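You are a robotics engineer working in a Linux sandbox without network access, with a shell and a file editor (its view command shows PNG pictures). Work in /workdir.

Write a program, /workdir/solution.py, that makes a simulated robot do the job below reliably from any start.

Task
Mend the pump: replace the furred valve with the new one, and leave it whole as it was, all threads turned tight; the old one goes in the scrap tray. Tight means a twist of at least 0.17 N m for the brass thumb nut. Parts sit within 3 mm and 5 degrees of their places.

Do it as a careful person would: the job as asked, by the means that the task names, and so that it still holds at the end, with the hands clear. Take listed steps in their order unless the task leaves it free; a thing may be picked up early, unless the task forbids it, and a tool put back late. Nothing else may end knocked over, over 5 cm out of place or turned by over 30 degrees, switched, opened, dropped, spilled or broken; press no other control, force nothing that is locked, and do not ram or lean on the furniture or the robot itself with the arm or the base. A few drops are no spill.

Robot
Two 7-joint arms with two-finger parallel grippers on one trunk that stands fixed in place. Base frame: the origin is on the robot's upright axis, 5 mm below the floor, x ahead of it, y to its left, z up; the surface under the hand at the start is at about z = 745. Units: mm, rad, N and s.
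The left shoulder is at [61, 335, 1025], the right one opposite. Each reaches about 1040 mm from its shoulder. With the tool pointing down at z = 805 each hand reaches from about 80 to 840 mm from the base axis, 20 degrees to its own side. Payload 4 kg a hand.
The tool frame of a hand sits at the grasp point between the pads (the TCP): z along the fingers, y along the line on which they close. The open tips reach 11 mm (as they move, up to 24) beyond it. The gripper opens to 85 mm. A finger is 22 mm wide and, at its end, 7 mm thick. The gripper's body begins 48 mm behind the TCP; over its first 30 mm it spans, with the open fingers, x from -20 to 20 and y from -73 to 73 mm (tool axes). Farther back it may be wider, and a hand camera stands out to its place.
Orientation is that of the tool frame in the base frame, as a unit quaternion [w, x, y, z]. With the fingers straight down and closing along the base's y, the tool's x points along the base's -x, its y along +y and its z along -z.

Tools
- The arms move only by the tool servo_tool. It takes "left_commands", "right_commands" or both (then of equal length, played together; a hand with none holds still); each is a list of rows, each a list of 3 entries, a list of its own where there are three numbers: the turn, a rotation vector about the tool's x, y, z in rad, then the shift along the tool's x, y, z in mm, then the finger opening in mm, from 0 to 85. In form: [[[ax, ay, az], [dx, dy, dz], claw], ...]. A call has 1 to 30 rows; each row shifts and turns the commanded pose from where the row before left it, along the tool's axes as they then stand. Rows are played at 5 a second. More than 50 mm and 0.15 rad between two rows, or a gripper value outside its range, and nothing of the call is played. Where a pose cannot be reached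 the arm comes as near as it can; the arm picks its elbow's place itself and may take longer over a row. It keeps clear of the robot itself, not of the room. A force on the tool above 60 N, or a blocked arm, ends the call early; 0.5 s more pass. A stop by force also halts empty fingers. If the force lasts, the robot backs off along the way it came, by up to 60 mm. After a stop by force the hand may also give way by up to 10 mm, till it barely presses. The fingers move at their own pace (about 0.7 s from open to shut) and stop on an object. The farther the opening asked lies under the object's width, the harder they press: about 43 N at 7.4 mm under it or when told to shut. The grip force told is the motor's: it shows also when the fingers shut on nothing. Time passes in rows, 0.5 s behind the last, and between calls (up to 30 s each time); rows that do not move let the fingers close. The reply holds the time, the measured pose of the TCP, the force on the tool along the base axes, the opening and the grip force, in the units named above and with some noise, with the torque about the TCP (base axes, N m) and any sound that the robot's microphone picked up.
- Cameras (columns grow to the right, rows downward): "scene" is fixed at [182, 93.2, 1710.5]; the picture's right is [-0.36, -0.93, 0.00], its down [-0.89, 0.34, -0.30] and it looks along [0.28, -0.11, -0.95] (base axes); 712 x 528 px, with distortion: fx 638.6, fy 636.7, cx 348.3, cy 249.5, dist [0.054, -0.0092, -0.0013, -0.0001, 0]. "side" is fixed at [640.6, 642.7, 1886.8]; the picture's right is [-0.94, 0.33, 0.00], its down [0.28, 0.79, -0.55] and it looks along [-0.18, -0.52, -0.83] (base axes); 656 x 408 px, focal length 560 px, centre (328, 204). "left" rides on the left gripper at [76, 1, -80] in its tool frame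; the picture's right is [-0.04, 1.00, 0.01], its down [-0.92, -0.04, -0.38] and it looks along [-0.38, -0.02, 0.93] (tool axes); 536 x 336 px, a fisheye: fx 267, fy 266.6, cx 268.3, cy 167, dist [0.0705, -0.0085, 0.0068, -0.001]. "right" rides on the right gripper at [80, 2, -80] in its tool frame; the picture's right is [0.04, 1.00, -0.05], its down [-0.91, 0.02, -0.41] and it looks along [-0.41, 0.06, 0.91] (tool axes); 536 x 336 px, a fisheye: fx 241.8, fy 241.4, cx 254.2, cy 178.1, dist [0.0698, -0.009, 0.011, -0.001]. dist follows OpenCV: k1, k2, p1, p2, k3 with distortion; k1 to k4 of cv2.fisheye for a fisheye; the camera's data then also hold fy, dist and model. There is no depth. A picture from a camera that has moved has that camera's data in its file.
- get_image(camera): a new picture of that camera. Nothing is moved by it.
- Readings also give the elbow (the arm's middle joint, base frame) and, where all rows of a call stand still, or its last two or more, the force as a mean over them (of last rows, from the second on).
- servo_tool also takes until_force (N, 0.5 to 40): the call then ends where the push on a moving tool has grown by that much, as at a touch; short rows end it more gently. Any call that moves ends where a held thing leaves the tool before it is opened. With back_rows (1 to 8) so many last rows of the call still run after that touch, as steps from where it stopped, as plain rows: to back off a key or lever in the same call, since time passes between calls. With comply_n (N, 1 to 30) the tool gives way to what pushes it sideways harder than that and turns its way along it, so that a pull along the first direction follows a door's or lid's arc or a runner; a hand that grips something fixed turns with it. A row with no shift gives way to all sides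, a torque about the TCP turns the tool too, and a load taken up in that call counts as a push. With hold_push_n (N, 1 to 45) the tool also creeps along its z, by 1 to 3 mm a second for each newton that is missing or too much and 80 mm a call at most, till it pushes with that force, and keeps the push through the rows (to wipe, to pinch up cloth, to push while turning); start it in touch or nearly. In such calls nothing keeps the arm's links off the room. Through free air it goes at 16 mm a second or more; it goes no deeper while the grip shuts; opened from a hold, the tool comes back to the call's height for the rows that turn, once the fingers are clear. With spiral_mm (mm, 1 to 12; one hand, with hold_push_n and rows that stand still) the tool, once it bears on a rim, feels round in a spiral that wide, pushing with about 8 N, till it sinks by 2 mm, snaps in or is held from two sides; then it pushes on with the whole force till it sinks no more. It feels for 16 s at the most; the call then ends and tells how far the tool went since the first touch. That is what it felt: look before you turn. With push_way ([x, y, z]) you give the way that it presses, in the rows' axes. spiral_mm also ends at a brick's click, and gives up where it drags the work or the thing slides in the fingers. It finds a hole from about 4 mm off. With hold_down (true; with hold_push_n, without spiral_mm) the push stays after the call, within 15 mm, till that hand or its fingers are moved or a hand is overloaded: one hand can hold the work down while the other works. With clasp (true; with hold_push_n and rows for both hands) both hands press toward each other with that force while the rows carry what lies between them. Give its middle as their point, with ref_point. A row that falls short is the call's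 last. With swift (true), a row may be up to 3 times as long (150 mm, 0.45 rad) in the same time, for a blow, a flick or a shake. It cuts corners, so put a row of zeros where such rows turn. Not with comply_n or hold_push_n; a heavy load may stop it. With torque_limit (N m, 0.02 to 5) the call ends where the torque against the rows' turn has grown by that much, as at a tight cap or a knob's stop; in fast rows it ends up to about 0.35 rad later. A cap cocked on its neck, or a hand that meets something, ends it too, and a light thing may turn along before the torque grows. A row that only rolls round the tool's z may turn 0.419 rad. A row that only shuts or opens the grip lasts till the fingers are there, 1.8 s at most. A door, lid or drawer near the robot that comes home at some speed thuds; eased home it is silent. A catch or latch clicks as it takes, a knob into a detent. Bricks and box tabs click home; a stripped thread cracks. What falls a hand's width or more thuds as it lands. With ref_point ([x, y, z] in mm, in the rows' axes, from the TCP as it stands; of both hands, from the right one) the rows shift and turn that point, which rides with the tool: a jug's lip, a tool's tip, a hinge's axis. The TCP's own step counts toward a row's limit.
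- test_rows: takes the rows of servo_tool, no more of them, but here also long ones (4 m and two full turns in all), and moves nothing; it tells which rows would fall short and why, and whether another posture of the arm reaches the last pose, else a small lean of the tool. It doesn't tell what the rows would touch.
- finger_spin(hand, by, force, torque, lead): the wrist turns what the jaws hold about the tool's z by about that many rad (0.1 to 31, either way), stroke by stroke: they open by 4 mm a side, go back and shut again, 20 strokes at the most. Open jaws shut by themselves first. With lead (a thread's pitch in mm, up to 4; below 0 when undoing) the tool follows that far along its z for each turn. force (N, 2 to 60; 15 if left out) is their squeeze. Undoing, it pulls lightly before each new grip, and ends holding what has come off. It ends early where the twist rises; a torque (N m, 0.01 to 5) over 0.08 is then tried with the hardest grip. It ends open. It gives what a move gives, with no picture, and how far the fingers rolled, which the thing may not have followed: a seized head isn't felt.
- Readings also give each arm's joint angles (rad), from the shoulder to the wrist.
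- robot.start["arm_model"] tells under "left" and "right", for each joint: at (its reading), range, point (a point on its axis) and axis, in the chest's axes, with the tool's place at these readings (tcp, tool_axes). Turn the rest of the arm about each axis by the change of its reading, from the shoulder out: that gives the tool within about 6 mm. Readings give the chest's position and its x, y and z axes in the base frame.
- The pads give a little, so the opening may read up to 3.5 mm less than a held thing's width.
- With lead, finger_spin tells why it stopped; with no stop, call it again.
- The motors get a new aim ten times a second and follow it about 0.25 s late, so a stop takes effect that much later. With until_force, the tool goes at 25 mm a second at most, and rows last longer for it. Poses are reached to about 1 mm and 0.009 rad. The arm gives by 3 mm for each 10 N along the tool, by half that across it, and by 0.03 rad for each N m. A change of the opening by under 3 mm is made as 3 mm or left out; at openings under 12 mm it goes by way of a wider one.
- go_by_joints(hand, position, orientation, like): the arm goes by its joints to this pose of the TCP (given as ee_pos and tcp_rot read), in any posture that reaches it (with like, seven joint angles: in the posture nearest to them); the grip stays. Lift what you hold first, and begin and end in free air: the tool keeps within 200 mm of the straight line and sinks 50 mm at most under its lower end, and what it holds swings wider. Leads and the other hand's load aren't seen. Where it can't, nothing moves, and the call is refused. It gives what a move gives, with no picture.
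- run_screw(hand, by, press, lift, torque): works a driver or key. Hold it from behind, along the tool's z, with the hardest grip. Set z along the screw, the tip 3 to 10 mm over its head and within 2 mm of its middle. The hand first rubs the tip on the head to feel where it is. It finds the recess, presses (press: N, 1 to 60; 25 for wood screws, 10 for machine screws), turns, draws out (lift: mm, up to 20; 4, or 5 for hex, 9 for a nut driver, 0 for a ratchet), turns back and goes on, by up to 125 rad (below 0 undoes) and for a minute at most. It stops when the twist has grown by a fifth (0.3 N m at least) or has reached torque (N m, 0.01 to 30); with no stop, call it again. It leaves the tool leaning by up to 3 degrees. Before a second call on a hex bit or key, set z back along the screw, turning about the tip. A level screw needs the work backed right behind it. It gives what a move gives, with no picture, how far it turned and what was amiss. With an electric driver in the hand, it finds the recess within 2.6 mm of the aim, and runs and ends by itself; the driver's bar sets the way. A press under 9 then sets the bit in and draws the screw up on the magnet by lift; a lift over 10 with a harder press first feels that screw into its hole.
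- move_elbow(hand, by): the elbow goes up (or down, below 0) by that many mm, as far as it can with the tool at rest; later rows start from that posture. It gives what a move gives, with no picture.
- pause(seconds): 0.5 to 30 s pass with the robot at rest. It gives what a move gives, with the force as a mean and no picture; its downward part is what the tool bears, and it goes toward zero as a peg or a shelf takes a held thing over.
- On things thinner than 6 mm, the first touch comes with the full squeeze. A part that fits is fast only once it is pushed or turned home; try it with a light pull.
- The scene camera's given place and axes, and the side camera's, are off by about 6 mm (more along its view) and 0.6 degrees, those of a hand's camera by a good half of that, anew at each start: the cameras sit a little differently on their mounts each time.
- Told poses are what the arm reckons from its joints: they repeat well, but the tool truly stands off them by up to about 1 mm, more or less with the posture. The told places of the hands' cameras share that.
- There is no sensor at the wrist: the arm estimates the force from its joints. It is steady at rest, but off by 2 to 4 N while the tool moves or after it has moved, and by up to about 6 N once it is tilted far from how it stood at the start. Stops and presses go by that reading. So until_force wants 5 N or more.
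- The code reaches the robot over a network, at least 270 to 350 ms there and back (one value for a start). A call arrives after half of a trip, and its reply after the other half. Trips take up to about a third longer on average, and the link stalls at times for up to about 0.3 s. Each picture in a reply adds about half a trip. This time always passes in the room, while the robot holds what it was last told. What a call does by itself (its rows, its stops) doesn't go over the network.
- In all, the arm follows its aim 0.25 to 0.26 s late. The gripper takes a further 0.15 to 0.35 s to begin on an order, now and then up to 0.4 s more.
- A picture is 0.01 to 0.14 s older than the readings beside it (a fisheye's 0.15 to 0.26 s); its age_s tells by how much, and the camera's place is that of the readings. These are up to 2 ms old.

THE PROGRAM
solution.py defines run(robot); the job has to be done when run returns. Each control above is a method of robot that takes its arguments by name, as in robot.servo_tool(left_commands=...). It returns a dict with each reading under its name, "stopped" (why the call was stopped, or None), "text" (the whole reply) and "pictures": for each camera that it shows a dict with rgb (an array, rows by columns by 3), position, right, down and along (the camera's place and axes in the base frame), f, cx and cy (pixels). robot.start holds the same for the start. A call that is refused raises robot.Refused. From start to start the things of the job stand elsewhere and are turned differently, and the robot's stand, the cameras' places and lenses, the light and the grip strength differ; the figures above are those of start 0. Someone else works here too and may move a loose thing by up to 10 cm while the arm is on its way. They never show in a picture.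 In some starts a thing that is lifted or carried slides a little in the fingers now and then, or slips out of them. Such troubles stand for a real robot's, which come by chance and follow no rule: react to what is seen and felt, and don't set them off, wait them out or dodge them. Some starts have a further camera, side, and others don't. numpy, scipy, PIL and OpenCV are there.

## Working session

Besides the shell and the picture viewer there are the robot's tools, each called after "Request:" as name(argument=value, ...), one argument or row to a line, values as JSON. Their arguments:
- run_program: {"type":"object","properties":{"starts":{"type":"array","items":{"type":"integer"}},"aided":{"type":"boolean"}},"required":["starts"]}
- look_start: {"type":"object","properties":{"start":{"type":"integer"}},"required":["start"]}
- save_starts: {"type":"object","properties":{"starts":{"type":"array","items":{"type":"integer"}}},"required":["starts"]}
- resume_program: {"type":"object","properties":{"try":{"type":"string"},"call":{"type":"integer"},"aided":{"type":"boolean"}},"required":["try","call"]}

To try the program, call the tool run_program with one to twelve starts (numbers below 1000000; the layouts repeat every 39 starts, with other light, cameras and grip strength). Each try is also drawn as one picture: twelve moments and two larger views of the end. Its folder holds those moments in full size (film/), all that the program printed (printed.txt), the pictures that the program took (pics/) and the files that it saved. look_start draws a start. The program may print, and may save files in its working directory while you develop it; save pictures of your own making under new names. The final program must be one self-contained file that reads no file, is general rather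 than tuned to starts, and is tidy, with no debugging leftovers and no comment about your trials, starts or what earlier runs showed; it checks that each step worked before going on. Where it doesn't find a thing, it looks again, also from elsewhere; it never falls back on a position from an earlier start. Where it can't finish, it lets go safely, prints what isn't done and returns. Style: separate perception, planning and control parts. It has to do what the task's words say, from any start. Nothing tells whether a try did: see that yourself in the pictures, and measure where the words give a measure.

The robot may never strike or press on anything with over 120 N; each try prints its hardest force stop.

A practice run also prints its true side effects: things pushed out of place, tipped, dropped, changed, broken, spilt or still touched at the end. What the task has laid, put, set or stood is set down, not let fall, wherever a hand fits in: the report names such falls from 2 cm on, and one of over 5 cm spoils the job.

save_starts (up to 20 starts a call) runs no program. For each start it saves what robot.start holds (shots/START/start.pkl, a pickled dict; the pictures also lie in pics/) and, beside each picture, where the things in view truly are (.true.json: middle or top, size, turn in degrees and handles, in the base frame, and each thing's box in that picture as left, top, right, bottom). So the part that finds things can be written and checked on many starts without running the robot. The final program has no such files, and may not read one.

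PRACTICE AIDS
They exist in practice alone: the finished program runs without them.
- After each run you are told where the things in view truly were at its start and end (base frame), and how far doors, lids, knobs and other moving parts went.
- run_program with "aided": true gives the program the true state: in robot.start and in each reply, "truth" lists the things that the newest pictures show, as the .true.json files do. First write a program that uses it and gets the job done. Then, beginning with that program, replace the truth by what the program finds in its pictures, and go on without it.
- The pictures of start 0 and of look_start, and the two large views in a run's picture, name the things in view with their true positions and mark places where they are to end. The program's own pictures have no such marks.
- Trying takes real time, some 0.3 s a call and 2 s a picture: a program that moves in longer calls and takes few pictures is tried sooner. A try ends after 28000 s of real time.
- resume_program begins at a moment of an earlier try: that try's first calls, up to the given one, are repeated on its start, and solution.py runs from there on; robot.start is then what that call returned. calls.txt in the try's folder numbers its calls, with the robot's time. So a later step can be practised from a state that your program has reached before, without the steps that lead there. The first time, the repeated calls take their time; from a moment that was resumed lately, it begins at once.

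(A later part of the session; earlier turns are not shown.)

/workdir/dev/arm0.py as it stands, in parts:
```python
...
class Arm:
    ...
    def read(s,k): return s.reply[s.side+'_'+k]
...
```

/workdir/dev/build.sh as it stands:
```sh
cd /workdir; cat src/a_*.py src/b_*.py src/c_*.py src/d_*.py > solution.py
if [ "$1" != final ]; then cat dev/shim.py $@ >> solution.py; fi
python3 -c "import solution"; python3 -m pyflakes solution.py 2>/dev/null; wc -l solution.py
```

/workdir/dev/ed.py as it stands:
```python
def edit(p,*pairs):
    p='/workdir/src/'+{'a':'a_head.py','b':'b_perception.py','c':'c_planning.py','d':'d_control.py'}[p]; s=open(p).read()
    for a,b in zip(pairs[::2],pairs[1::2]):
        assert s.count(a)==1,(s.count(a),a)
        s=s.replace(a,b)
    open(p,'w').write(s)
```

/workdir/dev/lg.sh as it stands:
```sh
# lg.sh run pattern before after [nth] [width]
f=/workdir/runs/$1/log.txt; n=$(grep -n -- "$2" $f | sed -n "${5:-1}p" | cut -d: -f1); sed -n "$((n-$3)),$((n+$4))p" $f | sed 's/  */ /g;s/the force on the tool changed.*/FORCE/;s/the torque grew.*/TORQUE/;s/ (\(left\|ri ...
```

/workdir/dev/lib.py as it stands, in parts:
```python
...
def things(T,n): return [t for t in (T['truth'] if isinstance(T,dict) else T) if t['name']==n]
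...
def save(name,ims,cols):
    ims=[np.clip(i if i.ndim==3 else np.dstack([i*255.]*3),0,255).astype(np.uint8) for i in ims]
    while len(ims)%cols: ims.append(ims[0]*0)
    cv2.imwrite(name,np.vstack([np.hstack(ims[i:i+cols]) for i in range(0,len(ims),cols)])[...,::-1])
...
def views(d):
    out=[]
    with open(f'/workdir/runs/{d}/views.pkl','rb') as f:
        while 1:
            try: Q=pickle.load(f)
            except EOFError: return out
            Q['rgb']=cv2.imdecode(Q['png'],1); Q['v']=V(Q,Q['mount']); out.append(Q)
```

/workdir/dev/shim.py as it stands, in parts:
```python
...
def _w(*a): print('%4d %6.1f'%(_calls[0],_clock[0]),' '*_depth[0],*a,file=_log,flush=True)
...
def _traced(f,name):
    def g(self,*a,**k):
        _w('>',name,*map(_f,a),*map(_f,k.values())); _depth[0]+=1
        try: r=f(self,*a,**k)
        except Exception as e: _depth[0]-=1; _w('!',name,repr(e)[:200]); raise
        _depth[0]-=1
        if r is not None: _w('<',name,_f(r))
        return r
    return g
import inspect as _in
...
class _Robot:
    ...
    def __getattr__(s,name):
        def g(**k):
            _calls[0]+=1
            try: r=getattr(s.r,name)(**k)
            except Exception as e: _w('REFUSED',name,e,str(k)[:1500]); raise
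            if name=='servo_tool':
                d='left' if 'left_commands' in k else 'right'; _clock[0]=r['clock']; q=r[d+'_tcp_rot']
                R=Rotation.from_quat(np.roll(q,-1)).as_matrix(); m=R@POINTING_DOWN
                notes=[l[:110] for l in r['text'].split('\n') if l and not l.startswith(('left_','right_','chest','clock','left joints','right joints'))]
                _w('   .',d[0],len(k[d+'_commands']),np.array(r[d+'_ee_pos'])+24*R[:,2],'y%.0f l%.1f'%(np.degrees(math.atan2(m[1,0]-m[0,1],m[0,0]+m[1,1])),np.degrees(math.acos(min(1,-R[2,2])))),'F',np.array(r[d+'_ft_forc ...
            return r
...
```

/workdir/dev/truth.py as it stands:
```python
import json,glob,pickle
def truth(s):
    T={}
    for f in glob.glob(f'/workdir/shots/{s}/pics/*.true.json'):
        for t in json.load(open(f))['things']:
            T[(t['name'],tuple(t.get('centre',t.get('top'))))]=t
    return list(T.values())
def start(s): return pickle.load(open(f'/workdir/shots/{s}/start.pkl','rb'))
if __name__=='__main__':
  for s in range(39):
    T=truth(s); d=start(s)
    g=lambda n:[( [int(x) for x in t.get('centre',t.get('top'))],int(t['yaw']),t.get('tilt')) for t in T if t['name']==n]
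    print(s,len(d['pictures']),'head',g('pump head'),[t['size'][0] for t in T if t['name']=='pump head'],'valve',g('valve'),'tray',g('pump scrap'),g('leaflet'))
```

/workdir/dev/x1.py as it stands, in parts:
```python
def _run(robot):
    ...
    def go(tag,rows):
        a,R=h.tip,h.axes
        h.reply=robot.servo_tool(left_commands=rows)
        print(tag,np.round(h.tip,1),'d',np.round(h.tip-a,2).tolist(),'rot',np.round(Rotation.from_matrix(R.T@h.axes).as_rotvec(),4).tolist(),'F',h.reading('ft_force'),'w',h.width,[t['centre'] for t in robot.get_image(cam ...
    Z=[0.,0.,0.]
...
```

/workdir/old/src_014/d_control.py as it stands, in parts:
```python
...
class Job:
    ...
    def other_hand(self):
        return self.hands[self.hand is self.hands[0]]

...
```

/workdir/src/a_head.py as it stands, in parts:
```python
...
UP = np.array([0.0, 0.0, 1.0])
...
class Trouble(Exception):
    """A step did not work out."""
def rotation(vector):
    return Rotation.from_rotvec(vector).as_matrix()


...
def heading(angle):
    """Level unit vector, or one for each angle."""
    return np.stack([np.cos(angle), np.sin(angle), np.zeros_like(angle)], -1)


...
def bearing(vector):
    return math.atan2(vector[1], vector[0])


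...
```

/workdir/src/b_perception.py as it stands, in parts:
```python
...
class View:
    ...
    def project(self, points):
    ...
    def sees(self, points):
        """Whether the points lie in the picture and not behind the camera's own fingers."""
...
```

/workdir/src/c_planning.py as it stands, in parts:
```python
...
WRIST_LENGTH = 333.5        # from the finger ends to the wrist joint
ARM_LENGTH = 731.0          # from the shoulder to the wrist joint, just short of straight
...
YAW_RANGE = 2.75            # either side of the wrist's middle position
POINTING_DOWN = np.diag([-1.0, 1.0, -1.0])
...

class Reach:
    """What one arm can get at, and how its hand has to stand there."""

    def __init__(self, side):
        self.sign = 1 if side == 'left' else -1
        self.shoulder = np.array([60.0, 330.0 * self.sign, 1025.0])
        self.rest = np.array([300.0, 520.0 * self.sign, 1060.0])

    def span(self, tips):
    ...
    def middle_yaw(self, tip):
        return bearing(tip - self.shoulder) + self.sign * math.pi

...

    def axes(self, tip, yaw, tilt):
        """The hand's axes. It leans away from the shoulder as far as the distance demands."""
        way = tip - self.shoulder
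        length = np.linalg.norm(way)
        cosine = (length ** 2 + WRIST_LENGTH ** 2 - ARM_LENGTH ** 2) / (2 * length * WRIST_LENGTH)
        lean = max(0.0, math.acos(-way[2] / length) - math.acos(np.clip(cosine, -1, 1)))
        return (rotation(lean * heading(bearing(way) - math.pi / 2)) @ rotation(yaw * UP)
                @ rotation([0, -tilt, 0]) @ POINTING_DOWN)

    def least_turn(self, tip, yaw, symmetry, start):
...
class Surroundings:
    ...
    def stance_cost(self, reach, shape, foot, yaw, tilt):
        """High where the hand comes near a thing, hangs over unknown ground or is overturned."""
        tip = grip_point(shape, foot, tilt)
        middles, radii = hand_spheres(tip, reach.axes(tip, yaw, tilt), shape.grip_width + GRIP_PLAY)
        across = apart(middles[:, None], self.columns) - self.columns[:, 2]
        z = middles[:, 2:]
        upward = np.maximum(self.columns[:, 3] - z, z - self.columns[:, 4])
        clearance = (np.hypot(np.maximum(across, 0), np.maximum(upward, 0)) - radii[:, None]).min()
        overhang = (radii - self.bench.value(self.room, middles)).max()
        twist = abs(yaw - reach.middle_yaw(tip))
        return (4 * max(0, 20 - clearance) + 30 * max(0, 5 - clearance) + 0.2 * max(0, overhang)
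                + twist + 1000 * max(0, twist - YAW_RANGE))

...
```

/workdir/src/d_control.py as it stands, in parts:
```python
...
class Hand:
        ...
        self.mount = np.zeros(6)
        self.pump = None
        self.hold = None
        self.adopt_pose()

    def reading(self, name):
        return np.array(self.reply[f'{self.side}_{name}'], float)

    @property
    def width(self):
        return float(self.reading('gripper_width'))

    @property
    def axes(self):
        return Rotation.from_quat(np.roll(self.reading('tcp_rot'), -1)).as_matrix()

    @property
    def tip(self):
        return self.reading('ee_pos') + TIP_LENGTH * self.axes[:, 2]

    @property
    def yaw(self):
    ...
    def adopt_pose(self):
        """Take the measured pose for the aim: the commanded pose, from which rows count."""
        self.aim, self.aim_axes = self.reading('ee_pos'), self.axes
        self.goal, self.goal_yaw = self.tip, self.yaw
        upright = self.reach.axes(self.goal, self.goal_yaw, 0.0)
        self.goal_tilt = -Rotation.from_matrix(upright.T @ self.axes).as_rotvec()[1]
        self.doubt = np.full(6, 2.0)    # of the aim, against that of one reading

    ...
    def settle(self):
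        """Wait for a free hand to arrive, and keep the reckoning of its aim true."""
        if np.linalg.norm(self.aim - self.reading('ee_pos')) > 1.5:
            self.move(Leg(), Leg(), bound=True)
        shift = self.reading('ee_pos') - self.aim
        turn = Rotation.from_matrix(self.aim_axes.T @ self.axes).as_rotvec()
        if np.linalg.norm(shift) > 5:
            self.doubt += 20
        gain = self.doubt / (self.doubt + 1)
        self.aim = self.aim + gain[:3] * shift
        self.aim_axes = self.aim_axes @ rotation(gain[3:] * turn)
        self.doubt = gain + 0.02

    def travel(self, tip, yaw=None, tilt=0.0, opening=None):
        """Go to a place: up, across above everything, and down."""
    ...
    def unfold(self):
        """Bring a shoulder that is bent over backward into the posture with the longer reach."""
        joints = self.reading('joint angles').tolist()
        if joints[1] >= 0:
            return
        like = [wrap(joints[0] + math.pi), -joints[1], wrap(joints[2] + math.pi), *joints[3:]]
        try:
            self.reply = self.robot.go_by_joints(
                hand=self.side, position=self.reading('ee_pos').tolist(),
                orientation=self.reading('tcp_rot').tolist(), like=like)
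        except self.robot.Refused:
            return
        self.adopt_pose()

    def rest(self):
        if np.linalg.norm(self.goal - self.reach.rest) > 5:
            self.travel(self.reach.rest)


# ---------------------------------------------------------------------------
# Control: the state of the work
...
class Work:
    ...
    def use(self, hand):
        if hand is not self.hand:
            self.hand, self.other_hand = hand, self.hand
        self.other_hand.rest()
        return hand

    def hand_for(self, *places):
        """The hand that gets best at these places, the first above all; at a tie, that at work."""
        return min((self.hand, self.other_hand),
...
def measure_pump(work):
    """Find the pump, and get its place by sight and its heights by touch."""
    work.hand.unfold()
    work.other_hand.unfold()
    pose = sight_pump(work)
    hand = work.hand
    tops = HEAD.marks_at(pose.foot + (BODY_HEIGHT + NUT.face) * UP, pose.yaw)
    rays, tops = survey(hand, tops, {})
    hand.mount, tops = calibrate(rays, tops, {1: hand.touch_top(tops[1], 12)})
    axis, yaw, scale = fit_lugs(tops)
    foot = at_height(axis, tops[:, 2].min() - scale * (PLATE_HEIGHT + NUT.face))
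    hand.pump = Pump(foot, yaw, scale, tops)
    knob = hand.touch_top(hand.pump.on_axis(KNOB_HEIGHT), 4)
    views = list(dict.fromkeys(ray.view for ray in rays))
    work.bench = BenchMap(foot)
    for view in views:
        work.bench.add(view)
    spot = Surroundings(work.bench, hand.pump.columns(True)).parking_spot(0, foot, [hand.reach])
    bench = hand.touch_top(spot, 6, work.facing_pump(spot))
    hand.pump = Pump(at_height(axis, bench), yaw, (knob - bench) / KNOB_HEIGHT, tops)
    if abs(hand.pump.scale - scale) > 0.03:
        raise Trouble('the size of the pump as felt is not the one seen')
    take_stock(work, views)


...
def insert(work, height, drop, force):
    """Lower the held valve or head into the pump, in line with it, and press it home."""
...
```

View /workdir/runs/017_start36/film.png

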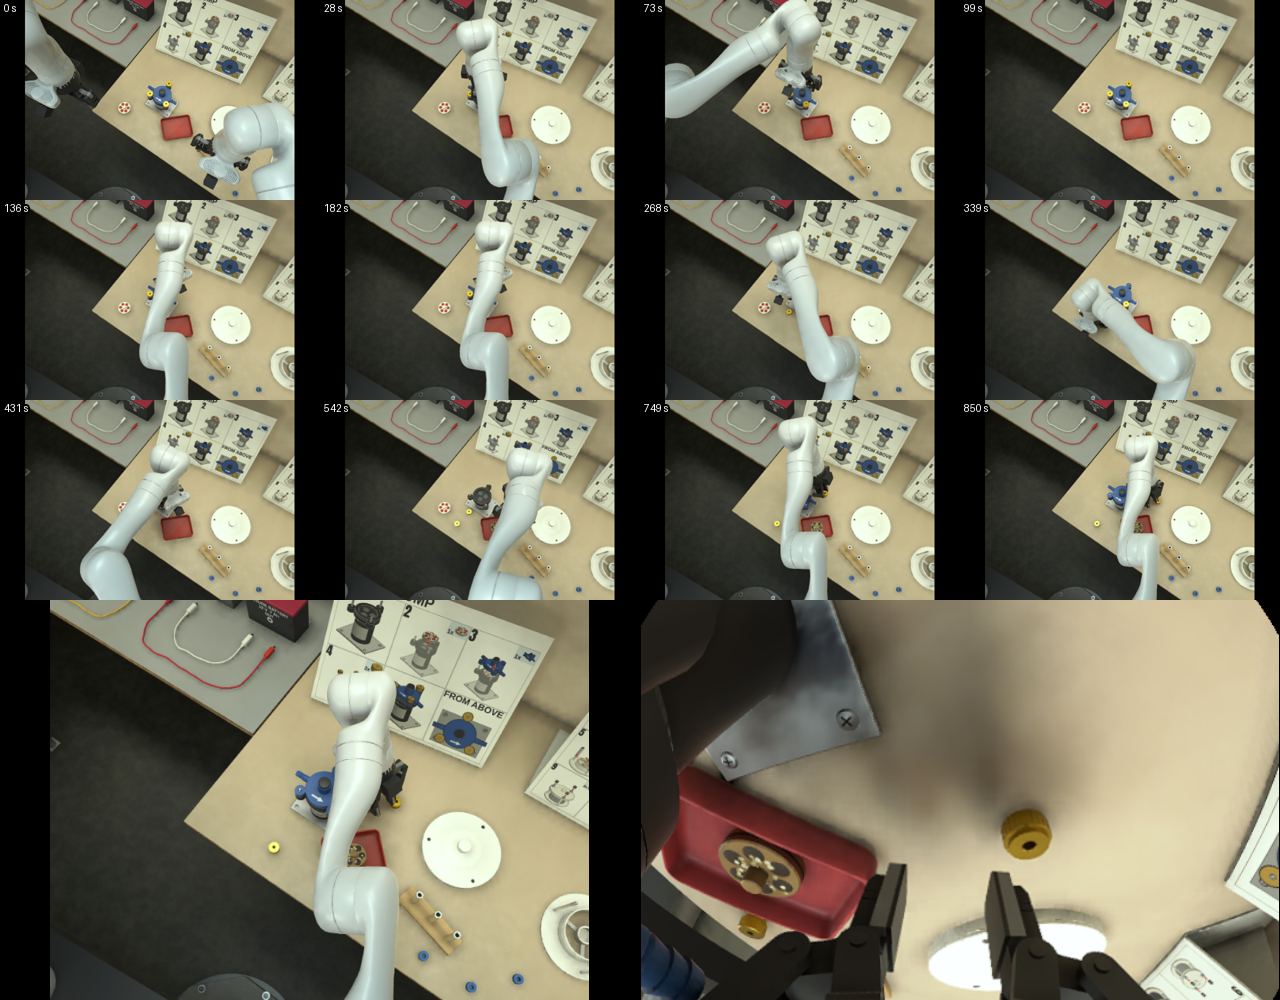

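```bash
cd /workdir && sh dev/lg.sh 017_start36 'left the tool' 8 22 1 200; echo; sh dev/lg.sh 017_start36 'did not go home' 26 45 1 200
```

```text
 63 204.4 > thread_holds
 64 205.7 . r 2 [703.6 -12.6 858.3] y-4 l0.8 F [-1.4 -0.2 -0.3] T -0.17 w 23.4 g 42.9
 64 205.7 < thread_holds False
 64 205.7 > approach [703.7 -12.2 871. ] 10
 65 207.2 . r 3 [704. -12.6 870.5] y-4 l1.4 F [ 0.7 -1.3 -0.8] T 0.08 w 23.4 g 43.1
 65 207.2 < approach False
 65 207.2 > park
 65 207.2 > set_down [527.5 37.4 739.5]
 66 209.3 . r 14 [592.6 19. 895.2] y-4 l0.1 F [-1.6 -1.6 0.9] T -0.04 w 0.0 g 34.2 stopped in row 6: the held thing left the tool; the commanded pose is now the measured one
 66 209.3 ! set_down Trouble('the thumb nut slipped out of the fingers')
 66 209.3 ! park Trouble('the thumb nut slipped out of the fingers')
 66 209.3 > retrieve thumb nut
 66 209.3 > locate thumb nut
 67 211.7 . r 3 [592.4 19.2 906.1] y-4 l0.3 F [-2.5 -0.8 -0.4] T 0.03 w 84.7 g 0.0
 68 211.7 PIC 16 search [('brass t', [593.0, 23.0, 747.0], -133.0, 180), ('brass t', [630.0, 35.0, 854.0], -51.0, 0)]
 68 211.7 > candidates thumb nut View
 68 211.7 < candidates [Pose([593.4 23.3 739.5] yaw 0.0 tilt 0.0 s0.61)]
 68 211.7 > measure thumb nut Pose([593.4 23.3 739.5] yaw 0.0 tilt 0.0 s0.61)
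 69 214.3 . r 4 [612.6 63.9 906.6] y-26 l0.4 F [-2.1 -0.1 -0.8] T 0.0 w 84.7 g 0.0
 70 214.3 PIC 17 measure [('brass t', [593.0, 23.0, 747.0], -133.0, 180), ('brass t', [630.0, 35.0, 854.0], -51.0, 0)]
 71 216.5 . r 3 [573.7 -17.4 906.8] y-26 l0.4 F [ 0.1 0.3 -0.3] T -0.01 w 84.7 g 0.1
 72 216.5 PIC 18 measure [('brass t', [593.0, 23.0, 747.0], -133.0, 180), ('brass t', [621.0, -41.0, 853.0], -97.0, 0)]
 72 216.5 fit thumb nut 2 rays d [-0.3 0.2 0. ] dyaw 0.0 [Pose([593.2 23.5 739.5] yaw 0.0 tilt 0.0 s0.00) 0.29]
 72 216.5 < measure Pose([593.2 23.5 739.5] yaw 0.0 tilt 0.0 s0.00)
 72 216.5 < attempt True
 72 216.5 > attempt free_hand remove_nut{'index': 1}
 72 216.5 > choose_spot thumb nut
 73 218.6 . r 3 [527.3 37.2 906.7] y-19 l0.2 F [ 0.1 -1.4 1.2] T -0.05 w 84.7 g 0.1
 74 218.6 PIC 19 choose_spot []
 74 218.6 > take_hold_of_nut 1 -2.62
 74 218.6 > take_hold thumb nut -5.19

 206 616.2 PIC 40 measure [('pump he', [748.0, -150.0, 762.0], -97.0, 0)]
 207 619.1 . r 3 [ 777. -124.6 906.2] y120 l7.9 F [-0.4 -1.2 0.7] T -0.09 w 84.7 g 0.0
 208 619.1 PIC 41 measure [('pump he', [748.0, -150.0, 762.0], -97.0, 0)]
 208 619.1 fit pump head 6 rays d [-0.2 -0.3 -0.6] dyaw -0.3 [Pose([ 738.4 -148. 738.9] yaw 353.5 tilt 0.7 s0.00) 0.24]
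 208 619.1 < measure Pose([ 738.4 -148. 738.9] yaw 353.5 tilt 0.7 s0.00)
 208 619.1 > pick_up pump head -2.21 0.00
 209 625.6 . r 21 [ 738. -147.8 813.2] y-127 l0.3 F [0.2 0.4 0.7] T -0.05 w 41.3 g 0.1
 210 625.6 PIC 42 pick_up [('pump he', [748.0, -150.0, 762.0], -97.0, 0)]
 210 625.6 fit pump head 3 rays d [ 0.1 -0.7 -0.1] dyaw -0.1 [Pose([ 738.5 -148.7 739.4] yaw 353.4 tilt 0.6 s0.00) 0.24]
 211 627.6 . r 2 [ 738.5 -148.9 790.8] y-127 l0.3 F [ 0.1 -0.1 0.9] T -0.05 w 41.3 g 0.1
 211 627.6 > approach [ 738.5 -148.7 758.5]
 212 630.0 . r 7 [ 738.8 -149.3 758.1] y-127 l0.3 F [ 0.5 1.9 -1. ] T -0.06 w 41.3 g 0.1
 212 630.0 < approach False
 213 631.4 . r 1 [ 738.8 -149.3 758.1] y-127 l0.3 F [ 0.1 1.8 -0.9] T -0.07 w 26.9 g 42.9
 214 632.6 . r 2 [ 738.6 -149.4 763.4] y-127 l0.3 F [-0.8 0.1 -0.3] T -0.02 w 26.9 g 42.5
 214 632.6 > insert 92.00 22.00 8
 215 636.1 . r 13 [655.7 -6.1 882.2] y-127 l0.1 F [ 0.4 -0.5 -0.4] T 0.04 w 26.9 g 42.9
 215 636.1 > check_hold
 216 636.1 PIC 43 check_hold [('valve', [655.0, -7.0, 838.0], -157.0, 0), ('pump he', [665.0, -8.0, 884.0], -98.0, 0)]
 216 636.1 fit pump head 2 rays d [ 0. -0. -2.4] dyaw -1.5 [Pose([655.8 -6.1 861.1] yaw 352.0 tilt 1.8 s0.00) 0.02]
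 216 636.1 > feel 853.16 3 8
 216 636.1 > approach [655.5 -6.6 840.6] 1.50 8 15.60
 217 640.0 . r 28 [655.3 -7.3 871.1] y-126 l0.1 F [-0.2 -0.3 0.1] T 0.02 w 26.9 g 43.4 stopped in row 13: FORCE
 218 641.9 . r 21 [655.3 -7.3 871.4] y-127 l0.1 F [-1. -0.4 1.9] T -0.02 w 26.9 g 42.9 stopped in row 5: FORCE
 218 641.9 < approach True
 218 641.9 < feel 18.24
 218 641.9 ! insert Trouble('the pump head did not go home')
 218 641.9 > park
 218 641.9 > set_down [ 738.4 -148. 739.5]
 219 645.1 . r 12 [ 738.4 -147.7 796.4] y-127 l0.1 F [-2.1 0.1 0.7] T -0.08 w 26.9 g 42.8
 219 645.1 > approach [ 738.4 -148. 771.6]
 220 647.2 . r 5 [ 738.3 -148.1 771.1] y-127 l0.1 F [ 1.4 -1.7 0.4] T 0.07 w 26.9 g 42.6
 220 647.2 < approach False
 220 647.2 > feel 760.62 5
 220 647.2 > approach [ 738.4 -148. 749.6] 1.50 5.00 16.00
 221 650.3 . r 15 [ 738.9 -148.3 760.5] y-127 l0.1 F [ 1.4 -0.4 1.6] T 0.02 w 26.9 g 42.5 stopped in row 11: FORCE
 221 650.3 < approach True
 221 650.3 < feel -0.12
 222 651.5 . r 1 [ 738.3 -148.7 760.4] y-127 l0.1 F [ 2.4 -1.2 -0.6] T 0.02 w 36.8 g 0.1
 222 651.5 < set_down True
 222 651.5 > fetch pump head [655.5 -6.6 876.5] -0.12
 222 651.5 > locate pump head
 223 654.4 . r 7 [ 739. -148.4 906.4] y-127 l0.8 F [ 0. -0.8 -0.5] T 0.02 w 84.7 g 0.0
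 224 654.4 PIC 44 search [('pump he', [748.0, -150.0, 762.0], -99.0, 0)]
 224 654.4 > candidates pump head View
 224 654.4 < candidates [Pose([ 739. -147.7 739.5] yaw 352.0 tilt 0.0 s0.44)]
 224 654.4 > measure pump head Pose([ 739. -147.7 739.5] yaw 352.0 tilt 0.0 s0.44)
 225 659.9 . r 16 [ 700.7 -170.1 906.9] y120 l0.3 F [ 0.8 -0.1 -0.6] T -0.1 w 84.7 g 0.0
 226 659.9 PIC 45 measure [('pump he', [748.0, -150.0, 762.0], -99.0, 0)]
 227 662.2 . r 3 [ 777.4 -125.3 905.7] y121 l7.9 F [-1.1 -1.7 1.2] T -0.04 w 84.7 g 0.0
 228 662.2 PIC 46 measure [('pump he', [748.0, -150.0, 762.0], -99.0, 0)]
 228 662.2 fit pump head 6 rays d [ 0. 0.5 -1.8] dyaw -0.2 [Pose([ 739. -147.2 737.7] yaw 351.8 tilt 1.6 s0.00) 0.14]
 228 662.2 < measure Pose([ 739. -147.2 737.7] yaw 351.8 tilt 1.6 s0.00)
 228 662.2 > pick_up pump head -2.24 0.00
 229 667.9 . r 21 [ 738.3 -146.8 813.9] y-128 l0.2 F [ 0.5 -0.6 1.1] T 0.0 w 40.9 g 0.0
 230 667.9 PIC 47 pick_up [('pump he', [748.0, -150.0, 762.0], -99.0, 0)]
 230 667.9 fit pump head 3 rays d [-0.1 -0.9 -0.1] dyaw -0.4 [Pose([ 738.9 -148.1 739.4] yaw 351.5 tilt 0.2 s0.00) 0.23]
 231 669.9 . r 2 [ 738.7 -148.6 791.7] y-128 l0.2 F [-0.6 -0.2 0.7] T 0.01 w 40.9 g 0.1
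 231 669.9 > approach [ 738.9 -148.1 758.5]
 232 672.3 . r 7 [ 738.5 -148.4 757.9] y-128 l0.3 F [-0.3 1.9 -0.2] T 0.06 w 40.9 g 0.0
 232 672.3 < approach False
 233 673.9 . r 1 [ 738.4 -148.4 758.1] y-128 l0.1 F [-1.6 0.4 1.2] T -0.03 w 26.9 g 42.5
 234 675.2 . r 2 [ 739. -148. 763.2] y-128 l0.1 F [-1.4 1.4 -1.7] T 0.03 w 26.9 g 42.8
 234 675.2 > insert 92.00 22.00 8
 235 678.8 . r 13 [655.5 -6.7 881.8] y-127 l0.1 F [-1.2 1.9 -0.5] T -0.05 w 26.9 g 43.4
 235 678.8 > check_hold
 236 678.8 PIC 48 check_hold [('valve', [655.0, -7.0, 838.0], -157.0, 0), ('pump he', [665.0, -8.0, 886.0], -97.0, 0)]
 236 678.8 fit pump head 2 rays d [ 0. 0.2 -0.5] dyaw -0.3 [Pose([655.6 -6.5 862.6] yaw 352.9 tilt 0.9 s0.00) 0.05]
 236 678.8 > feel 850.77 3 8
 236 678.8 > approach [655.5 -6.6 838.2] 1.50 8 15.60
 237 685.5 . r 30 [655.7 -6.9 850.5] y-127 l0.1 F [ 1.6 -0.8 -0.3] T -0.01 w 26.9 g 43.1 stopped in row 27: FORCE
 237 685.5 < approach True
```

```bash
cd /workdir && sh dev/lg.sh 017_start6 'has shifted' 14 2 1 200; echo; sh dev/lg.sh 017_start6 'did not go home' 22 1 1 200; grep -h -A1 "PIC.*check_hold.*pump he" runs/017_*/log.txt | cut -c10-200 | sed 's/  */ /g'; grep -h -A14 "> insert 92" runs/017_*/log.txt | grep "< feel"
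```

```text
 225 640.7 . r 2 [ 409.6 -203.6 812.7] y-9 l0.2 F [-0.5 -0.3 1.9] T 0.18 w 41.2 g 0.0
 226 640.7 PIC 43 pick_up [('pump he', [419.0, -206.0, 761.0], -99.0, 0)]
 226 640.7 fit pump head 3 rays d [-0.5 -0.5 -0.1] dyaw -0.0 [Pose([ 410.1 -204.3 738.6] yaw 351.2 tilt 0.1 s0.00) 0.16]
 227 642.5 . r 2 [ 409.8 -204. 790.2] y-9 l0.2 F [0. 0.5 2.2] T 0.12 w 41.2 g 0.0
 227 642.5 > approach [ 410.1 -204.3 757.5]
 228 644.7 . r 7 [ 409.8 -204.2 757.3] y-9 l0.2 F [0.5 0.2 2.7] T 0.08 w 41.2 g 0.0
 228 644.7 < approach False
 229 646.4 . r 1 [ 409.6 -204.2 757.5] y-9 l0.2 F [0.4 0.3 2.9] T 0.08 w 26.7 g 46.8
 230 647.6 . r 2 [ 409.6 -204.2 762.1] y-9 l0.2 F [0.5 0.8 0. ] T 0.03 w 26.7 g 46.8
 230 647.6 > insert 92.00 22.00 8
 231 651.0 . r 13 [485.8 -56.1 880.9] y-9 l0.0 F [-0.3 -0.1 0.8] T 0.12 w 26.7 g 46.9
 231 651.0 > check_hold
 232 651.0 PIC 44 check_hold [('valve', [486.0, -57.0, 836.0], -159.0, 0), ('pump he', [496.0, -58.0, 884.0], -99.0, 0)]
 232 651.0 fit pump head 2 rays d [ 0.3 -0.5 1.8] dyaw -2.8 [Pose([486.1 -56.6 863.8] yaw 348.4 tilt 6.1 s0.00) 0.13]
 232 651.0 ! check_hold Trouble('the pump head has shifted in the fingers')
 232 651.0 ! insert Trouble('the pump head has shifted in the fingers')
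 232 651.0 > park

 244 684.7 . r 30 [ 422.4 -208.2 904.6] y-86 l0.3 F [ 0.2 -0.6 -0.2] T 0.17 w 40.9 g 0.0
 245 688.7 . r 16 [ 411.3 -202.6 812.1] y-9 l0.0 F [ 0.7 -0.6 1.4] T 0.05 w 40.9 g 0.0
 246 688.7 PIC 48 pick_up [('pump he', [420.0, -205.0, 761.0], -99.0, 0)]
 246 688.7 fit pump head 3 rays d [ 0. -0.3 -0.1] dyaw -0.2 [Pose([ 411.4 -203.3 738.6] yaw 351.1 tilt 0.3 s0.00) 0.13]
 247 690.5 . r 2 [ 410.7 -203.1 791. ] y-9 l0.0 F [-1. 1.3 1.2] T 0.15 w 40.9 g 0.0
 247 690.5 > approach [ 411.4 -203.3 757.5]
 248 692.7 . r 7 [ 411. -203. 757.2] y-9 l0.1 F [-0.2 0.4 1.6] T 0.16 w 40.9 g 0.1
 248 692.7 < approach False
 249 694.3 . r 1 [ 411. -203. 757.3] y-9 l0.0 F [-0.1 0.6 1.6] T 0.17 w 26.7 g 46.9
 250 695.6 . r 2 [ 411.3 -203.1 762.7] y-9 l0.0 F [-0.1 0.1 -1.2] T 0.13 w 26.7 g 46.6
 250 695.6 > insert 92.00 22.00 8
 251 699.0 . r 13 [485.2 -56.8 879.4] y-9 l0.1 F [0.6 1. 0.3] T 0.1 w 26.7 g 46.8
 251 699.0 > check_hold
 252 699.0 PIC 49 check_hold [('valve', [486.0, -57.0, 836.0], -159.0, 0), ('pump he', [494.0, -59.0, 882.0], -101.0, 1)]
 252 699.0 fit pump head 2 rays d [ 0.2 -0.1 -0.4] dyaw -3.6 [Pose([485.3 -56.9 860.3] yaw 347.5 tilt 3.7 s0.00) 0.06]
 253 700.5 . r 1 [485.2 -57.1 879.8] y-5 l0.0 F [0.1 1.1 0.3] T 0.11 w 26.7 g 46.7
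 253 700.5 > feel 848.77 3 8
 253 700.5 > approach [486. -56.6 836.2] 1.50 8 15.60
 254 703.7 . r 30 [485.7 -56.4 869. ] y-5 l0.0 F [-0.3 0.1 2.2] T -0.02 w 26.7 g 47.1 stopped in row 12: FORCE
 255 705.5 . r 22 [485.6 -56.3 868.8] y-5 l0.1 F [-0.1 -0.4 2.5] T -0.05 w 26.7 g 46.1 stopped in row 5: FORCE
 255 705.5 < approach True
 255 705.5 < feel 20.03
 255 705.5 ! insert Trouble('the pump head did not go home')
 255 705.5 > park
.6 PIC 35 check_hold [('valve', [657.0, -75.0, 841.0], -51.0, 0), ('pump he', [665.0, -70.0, 889.0], -51.0, 0)]
.6 fit pump head 2 rays d [ 0.2 0. -1.2] dyaw 0.8 [Pose([657.4 -75.4 864.9] yaw 40.0 tilt 0.8 s0.00) 0.06]

.8 PIC 35 check_hold [('valve', [495.0, -43.0, 844.0], -44.0, 0), ('pump he', [503.0, -45.0, 892.0], -104.0, 0)]
.8 fit pump head 2 rays d [ 0. -0.2 -0.3] dyaw -0.1 [Pose([494.1 -42.4 868.8] yaw 346.2 tilt 0.3 s0.00) 0.04]

.2 PIC 39 check_hold [('valve', [440.0, 97.0, 833.0], -79.0, 0), ('pump he', [449.0, 98.0, 881.0], -79.0, 0)]
.2 fit pump head 2 rays d [ 0.5 -0.2 0.7] dyaw -0.0 [Pose([440.4 97.5 858.2] yaw 10.9 tilt 0.4 s0.00) 0.17]

.2 PIC 35 check_hold [('valve', [462.0, -2.0, 836.0], -99.0, 0), ('pump he', [471.0, -4.0, 884.0], -98.0, 0)]
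.2 fit pump head 2 rays d [ 0.2 0.1 -0.2] dyaw -0.7 [Pose([462.1 -2.7 860.2] yaw 350.6 tilt 2.0 s0.00) 0.07]

.9 PIC 35 check_hold [('valve', [440.0, 147.0, 840.0], -77.0, 0), ('pump he', [449.0, 150.0, 887.0], -77.0, 0)]
.9 fit pump head 2 rays d [ 0.1 0.1 -0.2] dyaw -0.4 [Pose([439. 149.2 863.9] yaw 372.6 tilt 0.8 s0.00) 0.03]

.1 PIC 43 check_hold [('valve', [655.0, -7.0, 838.0], -157.0, 0), ('pump he', [665.0, -8.0, 884.0], -98.0, 0)]
.1 fit pump head 2 rays d [ 0. -0. -2.4] dyaw -1.5 [Pose([655.8 -6.1 861.1] yaw 352.0 tilt 1.8 s0.00) 0.02]

.8 PIC 48 check_hold [('valve', [655.0, -7.0, 838.0], -157.0, 0), ('pump he', [665.0, -8.0, 886.0], -97.0, 0)]
.8 fit pump head 2 rays d [ 0. 0.2 -0.5] dyaw -0.3 [Pose([655.6 -6.5 862.6] yaw 352.9 tilt 0.9 s0.00) 0.05]

.9 PIC 36 check_hold [('valve', [446.0, 17.0, 836.0], 148.0, 0), ('pump he', [456.0, 17.0, 884.0], -92.0, 0)]
.9 fit pump head 2 rays d [ 0.3 -0.2 -0.6] dyaw 1.2 [Pose([446.8 17.7 861.8] yaw 359.5 tilt 2.8 s0.00) 0.10]

.0 PIC 35 check_hold [('valve', [498.0, -9.0, 834.0], -52.0, 0), ('pump he', [504.0, -4.0, 881.0], -54.0, 0)]
.0 fit pump head 2 rays d [-0. -0.1 -1.8] dyaw -3.1 [Pose([497.3 -9.8 859. ] yaw 34.4 tilt 2.7 s0.00) 0.05]

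.0 PIC 35 check_hold [('valve', [462.0, -48.0, 832.0], 156.0, 0), ('pump he', [471.0, -47.0, 880.0], -85.0, 0)]
.0 fit pump head 2 rays d [-0.1 -0.1 0.4] dyaw 1.1 [Pose([461.8 -48.2 857.7] yaw 6.7 tilt 3.5 s0.00) 0.04]

.0 PIC 44 check_hold [('valve', [486.0, -57.0, 836.0], -159.0, 0), ('pump he', [496.0, -58.0, 884.0], -99.0, 0)]
.0 fit pump head 2 rays d [ 0.3 -0.5 1.8] dyaw -2.8 [Pose([486.1 -56.6 863.8] yaw 348.4 tilt 6.1 s0.00) 0.13]

.0 PIC 49 check_hold [('valve', [486.0, -57.0, 836.0], -159.0, 0), ('pump he', [494.0, -59.0, 882.0], -101.0, 1)]
.0 fit pump head 2 rays d [ 0.2 -0.1 -0.4] dyaw -3.6 [Pose([485.3 -56.9 860.3] yaw 347.5 tilt 3.7 s0.00) 0.06]

.8 PIC 54 check_hold [('valve', [486.0, -57.0, 836.0], -159.0, 0), ('pump he', [494.0, -58.0, 883.0], -98.0, 0)]
.8 fit pump head 2 rays d [-0. -0.1 -0.3] dyaw 0.3 [Pose([485.5 -56.1 860.5] yaw 351.9 tilt 0.5 s0.00) 0.02]

.7 PIC 35 check_hold [('valve', [511.0, -29.0, 846.0], 100.0, 0), ('pump he', [521.0, -27.0, 895.0], -80.0, 0)]
.7 fit pump head 2 rays d [-0.1 -0.1 -0.4] dyaw -0.2 [Pose([510.1 -29.5 870.5] yaw 10.3 tilt 0.4 s0.00) 0.05]
 192  556.3    < feel -0.38
 185  526.2    < feel -0.19
 222  649.8    < feel -0.41
 202  592.8    < feel -0.61
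 203  601.5    < feel -0.14
 218  641.9    < feel 18.24
 237  685.5    < feel -0.27
 198  560.5    < feel -0.23
 195  557.1    < feel 0.32
 209  621.6    < feel -0.37
 255  705.5    < feel 20.03
 276  759.4    < feel -0.28
 194  571.3    < feel -0.41
```

```bash
cd /workdir/dev && cat x1.py | head -40; cat > t21.py <<'E'
from lib import *
vs=views('017_start36')
ims=[]
for i,Q in enumerate(vs):
    for t in things(Q,'brass thumb nut'):
        c=np.array(t['centre'])
        if c[2]<800 and np.linalg.norm(c-Q['v'].position)<330 and Q['v'].sees(c):
            u,v=Q['v'].project(c).astype(int)
            im=cv2.getRectSubPix(Q['rgb'],(44,44),(float(u),float(v)))
            im=cv2.resize(im,None,fx=4,fy=4,interpolation=cv2.INTER_CUBIC)
            cv2.putText(im,'%d t%d'%(i,t['tilt']),(2,14),0,0.5,(255,0,0),1)
            ims.append((t['tilt'],im))
print(things(vs[16],'brass thumb nut'))
a=[i for t,i in ims if t>90]; b=[i for t,i in ims if t<90]
save('/tmp/a.png',a[-14:]+b[:14],7)
E
python3 t21.py
```

```text
def _run(robot):
    h=Hand(robot,'left')
    def go(tag,rows):
        a,R=h.tip,h.axes
        h.reply=robot.servo_tool(left_commands=rows)
        print(tag,np.round(h.tip,1),'d',np.round(h.tip-a,2).tolist(),'rot',np.round(Rotation.from_matrix(R.T@h.axes).as_rotvec(),4).tolist(),'F',h.reading('ft_force'),'w',h.width,[t['centre'] for t in robot.get_image(camera='left').get('truth') if t['name'] in('brass thumb nut','pump head')] if tag[0]=='n' else '')
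    Z=[0.,0.,0.]
    go('n still',[[Z,Z,0]])
    go('n pull',[[Z,[0,0,-5],0],[Z,Z,0]])
    go('n back',[[Z,[0,0,5],0],[Z,Z,0]])
    go('n turn',[[[0,0,-0.374],[0,0,-0.06],0]]*14)
    go('n pull',[[Z,[0,0,-5],0],[Z,Z,0]])
    go('n back',[[Z,[0,0,5],0],[Z,Z,0]])
    go('open',[[Z,Z,40],[Z,[0,0,-40],40],[Z,[0,0,-30],40]]+[[[0,0,0.4],Z,40]]*7+[[[0,0,0.18],Z,40]])
    print(np.degrees(h.yaw))
    for sh in ([0,0,-0.049],[0,0,-0.051],[0,0,-0.149],[0,0,0.151],[0.06,0,0],[0.145,0,0],[0.16,0,0],[-0.22,0,0]):
        go('s'+str(sh),[[Z,[10,10,10],40]]+[[Z,sh,40]]*28+[[Z,[-10,-10,-10],40]])
    for t in (0.0004,0.0006,0.004,-0.006):
        go('t'+str(t),[[[0,0,.1],Z,40]]+[[[0,0,t],Z,40]]*28+[[[0,0,-.1],Z,40]])
[{'name': 'brass thumb nut', 'centre': [593.0, 23.0, 747.0], 'size': [24.0, 24.0, 15.0], 'yaw': -133.0, 'tilt': 180, 'foot_top_z': [740.0, 754.0]}, {'name': 'brass thumb nut', 'centre': [630.0, 35.0, 854.0], 'size': [24.0, 24.0, 15.0], 'yaw': -51.0, 'tilt': 0, 'foot_top_z': [846.0, 861.0]}, {'name': 'brass thumb nut', 'centre': [621.0, -41.0, 853.0], 'size': [24.0, 24.0, 15.0], 'yaw': -97.0, 'tilt': 0, 'foot_top_z': [845.0, 860.0]}]
```

View /tmp/a.png

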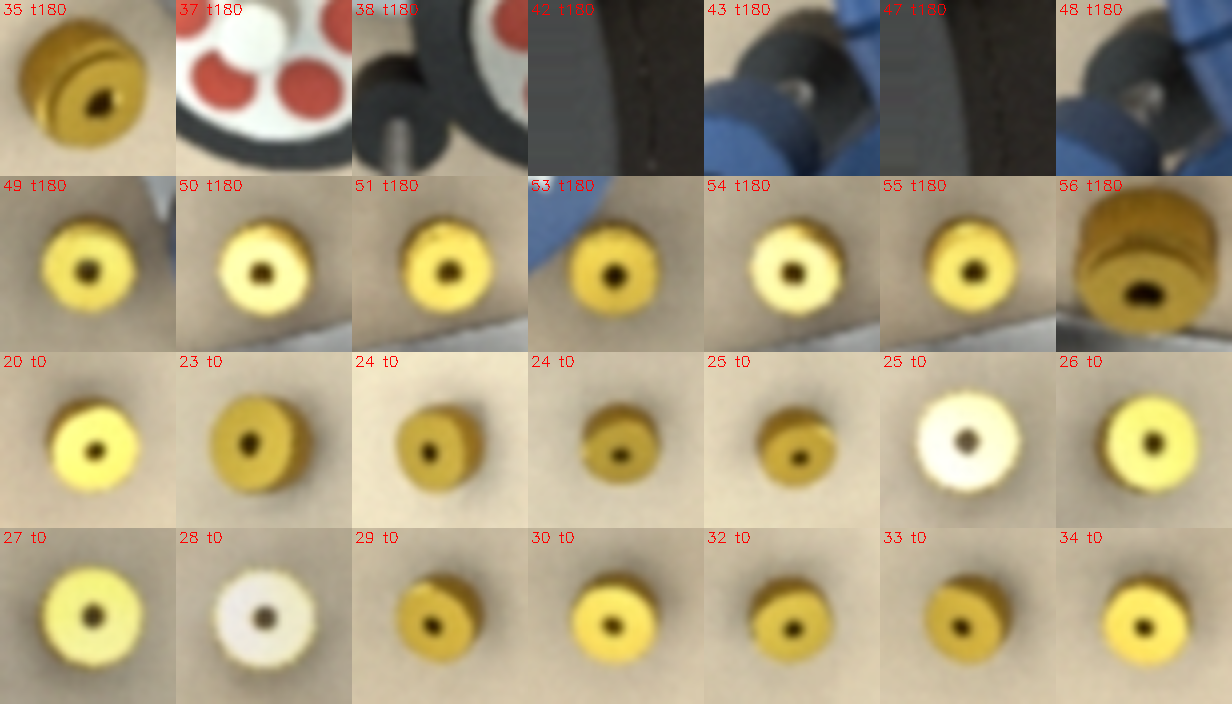

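```bash
cd /workdir/dev && cat > /tmp/e.py <<'E'
import sys; sys.path.insert(0,'/workdir/dev')
from ed import edit
edit('c',"np.array([300.0, 520.0 * self.sign, 1060.0])","np.array([430.0, 580.0 * self.sign, 1020.0])",
'''        way = tip - self.shoulder
        length = np.linalg.norm(way)
        cosine = (length ** 2 + WRIST_LENGTH ** 2 - ARM_LENGTH ** 2) / (2 * length * WRIST_LENGTH)
        lean = max(0.0, math.acos(-way[2] / length) - math.acos(np.clip(cosine, -1, 1)))
        return (rotation(lean * heading(bearing(way) - math.pi / 2)) @ rotation(yaw * UP)
                @ rotation([0, -tilt, 0]) @ POINTING_DOWN)
''','''        axes = hand_axes(yaw, tilt)
        return rotation(self.lean(tip, axes[:, 2])) @ axes
''',
'''    def axes(self, tip, yaw, tilt):
        """The hand's axes. It leans away from the shoulder as far as the distance demands."""
''','''    def lean(self, tip, pointing):
        """The turn by which a hand that points this way has to lean over to get so far."""
        way = tip - self.shoulder
        length = np.linalg.norm(way)
        cosine = (length ** 2 + WRIST_LENGTH ** 2 - ARM_LENGTH ** 2) / (2 * length * WRIST_LENGTH)
        angle = math.acos(pointing @ way / length) - math.acos(np.clip(cosine, -1, 1))
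        pivot = np.cross(pointing, way)
        return max(0.0, angle) * pivot / np.linalg.norm(pivot)

    def axes(self, tip, yaw, tilt):
''',
'''class Reach:''','''def hand_axes(yaw, tilt):
    return rotation(yaw * UP) @ rotation([0, -tilt, 0]) @ POINTING_DOWN


class Reach:''',
'''        twist = abs(yaw - reach.middle_yaw(tip))
''','''        twist = abs(yaw - reach.middle_yaw(tip))
        lean = np.linalg.norm(reach.lean(tip, hand_axes(yaw, tilt)[:, 2]))
''',"+ twist + 1000 * max(0, twist - YAW_RANGE))","+ twist + 1000 * max(0, twist - YAW_RANGE) + 300 * lean)")
edit('d','''        if np.linalg.norm(shift) > 5:
            self.doubt += 20
''','''        if np.linalg.norm(shift) > 5:
            self.adopt_pose()
            raise Trouble(f'the {self.side} arm falls short of its aim')
''',
'''        joints = self.reading('joint angles').tolist()
        if joints[1] >= 0:
            return
        like''','''        joints = self.reading('joint angles').tolist()
        like''',
'''    def rest(self):
        if np.linalg.norm(self.goal - self.reach.rest) > 5:
            self.travel(self.reach.rest)
''','''    def rest(self):
        if np.linalg.norm(self.goal - self.reach.rest) > 5:
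            self.travel(self.reach.rest)
        if self.is_folded:
            self.unfold()
''',
'''    @property
    def travel_height(self):''','''    @property
    def is_folded(self):
        return self.reading('joint angles')[1] < 0

    @property
    def travel_height(self):''',
'''        self.other_hand.rest()
        return hand
''','''        self.other_hand.rest()
        if hand.is_folded:
            hand.rest()
        return hand
''',
'''    work.hand.unfold()
    work.other_hand.unfold()
''','')
E
python3 /tmp/e.py
python3 - <<'E'
s=open('/workdir/dev/shim.py').read()
s=s.replace("'g',r[d+'_grasp_force'],*notes)","'g',r[d+'_grasp_force'],'q',np.array(r[d+'_joint angles']),*notes)")
s=s.replace("            return r\n        return g","            elif name!='get_image': _w('   CALL',name,r.get('left_joint angles'),r.get('right_joint angles'))\n            return r\n        return g")
open('/workdir/dev/shim.py','w').write(s)
E
cd ..; sh dev/build.sh; cd dev; python3 - <<'E'
from lib import *
# tallest things near the rest poses
out={}
for s in range(39):
    for t in truth(s):
        c=t.get('centre',t.get('top')); top=t.get('foot_top_z',[0,c[2]])[1]
        if top>860: out.setdefault(t['name'],[]).append((int(c[0]),int(c[1]),int(top)))
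for k,v in out.items():
    v=np.array(v); print(k,len(v),v.min(0),v.max(0))
E
```

```text
1652 solution.py
pump head 39 [ 398 -162  863] [673 150 890]
brass thumb nut 46 [ 372 -126  861] [704 179 874]
leaflet 8 [ 698 -616  986] [ 824  219 1023]
```

```bash
cd /workdir && sed -i 's/580.0 \* self.sign, 1020.0/580.0 * self.sign, 1040.0/' src/c_planning.py && sh dev/build.sh
```

```text
1652 solution.py
```

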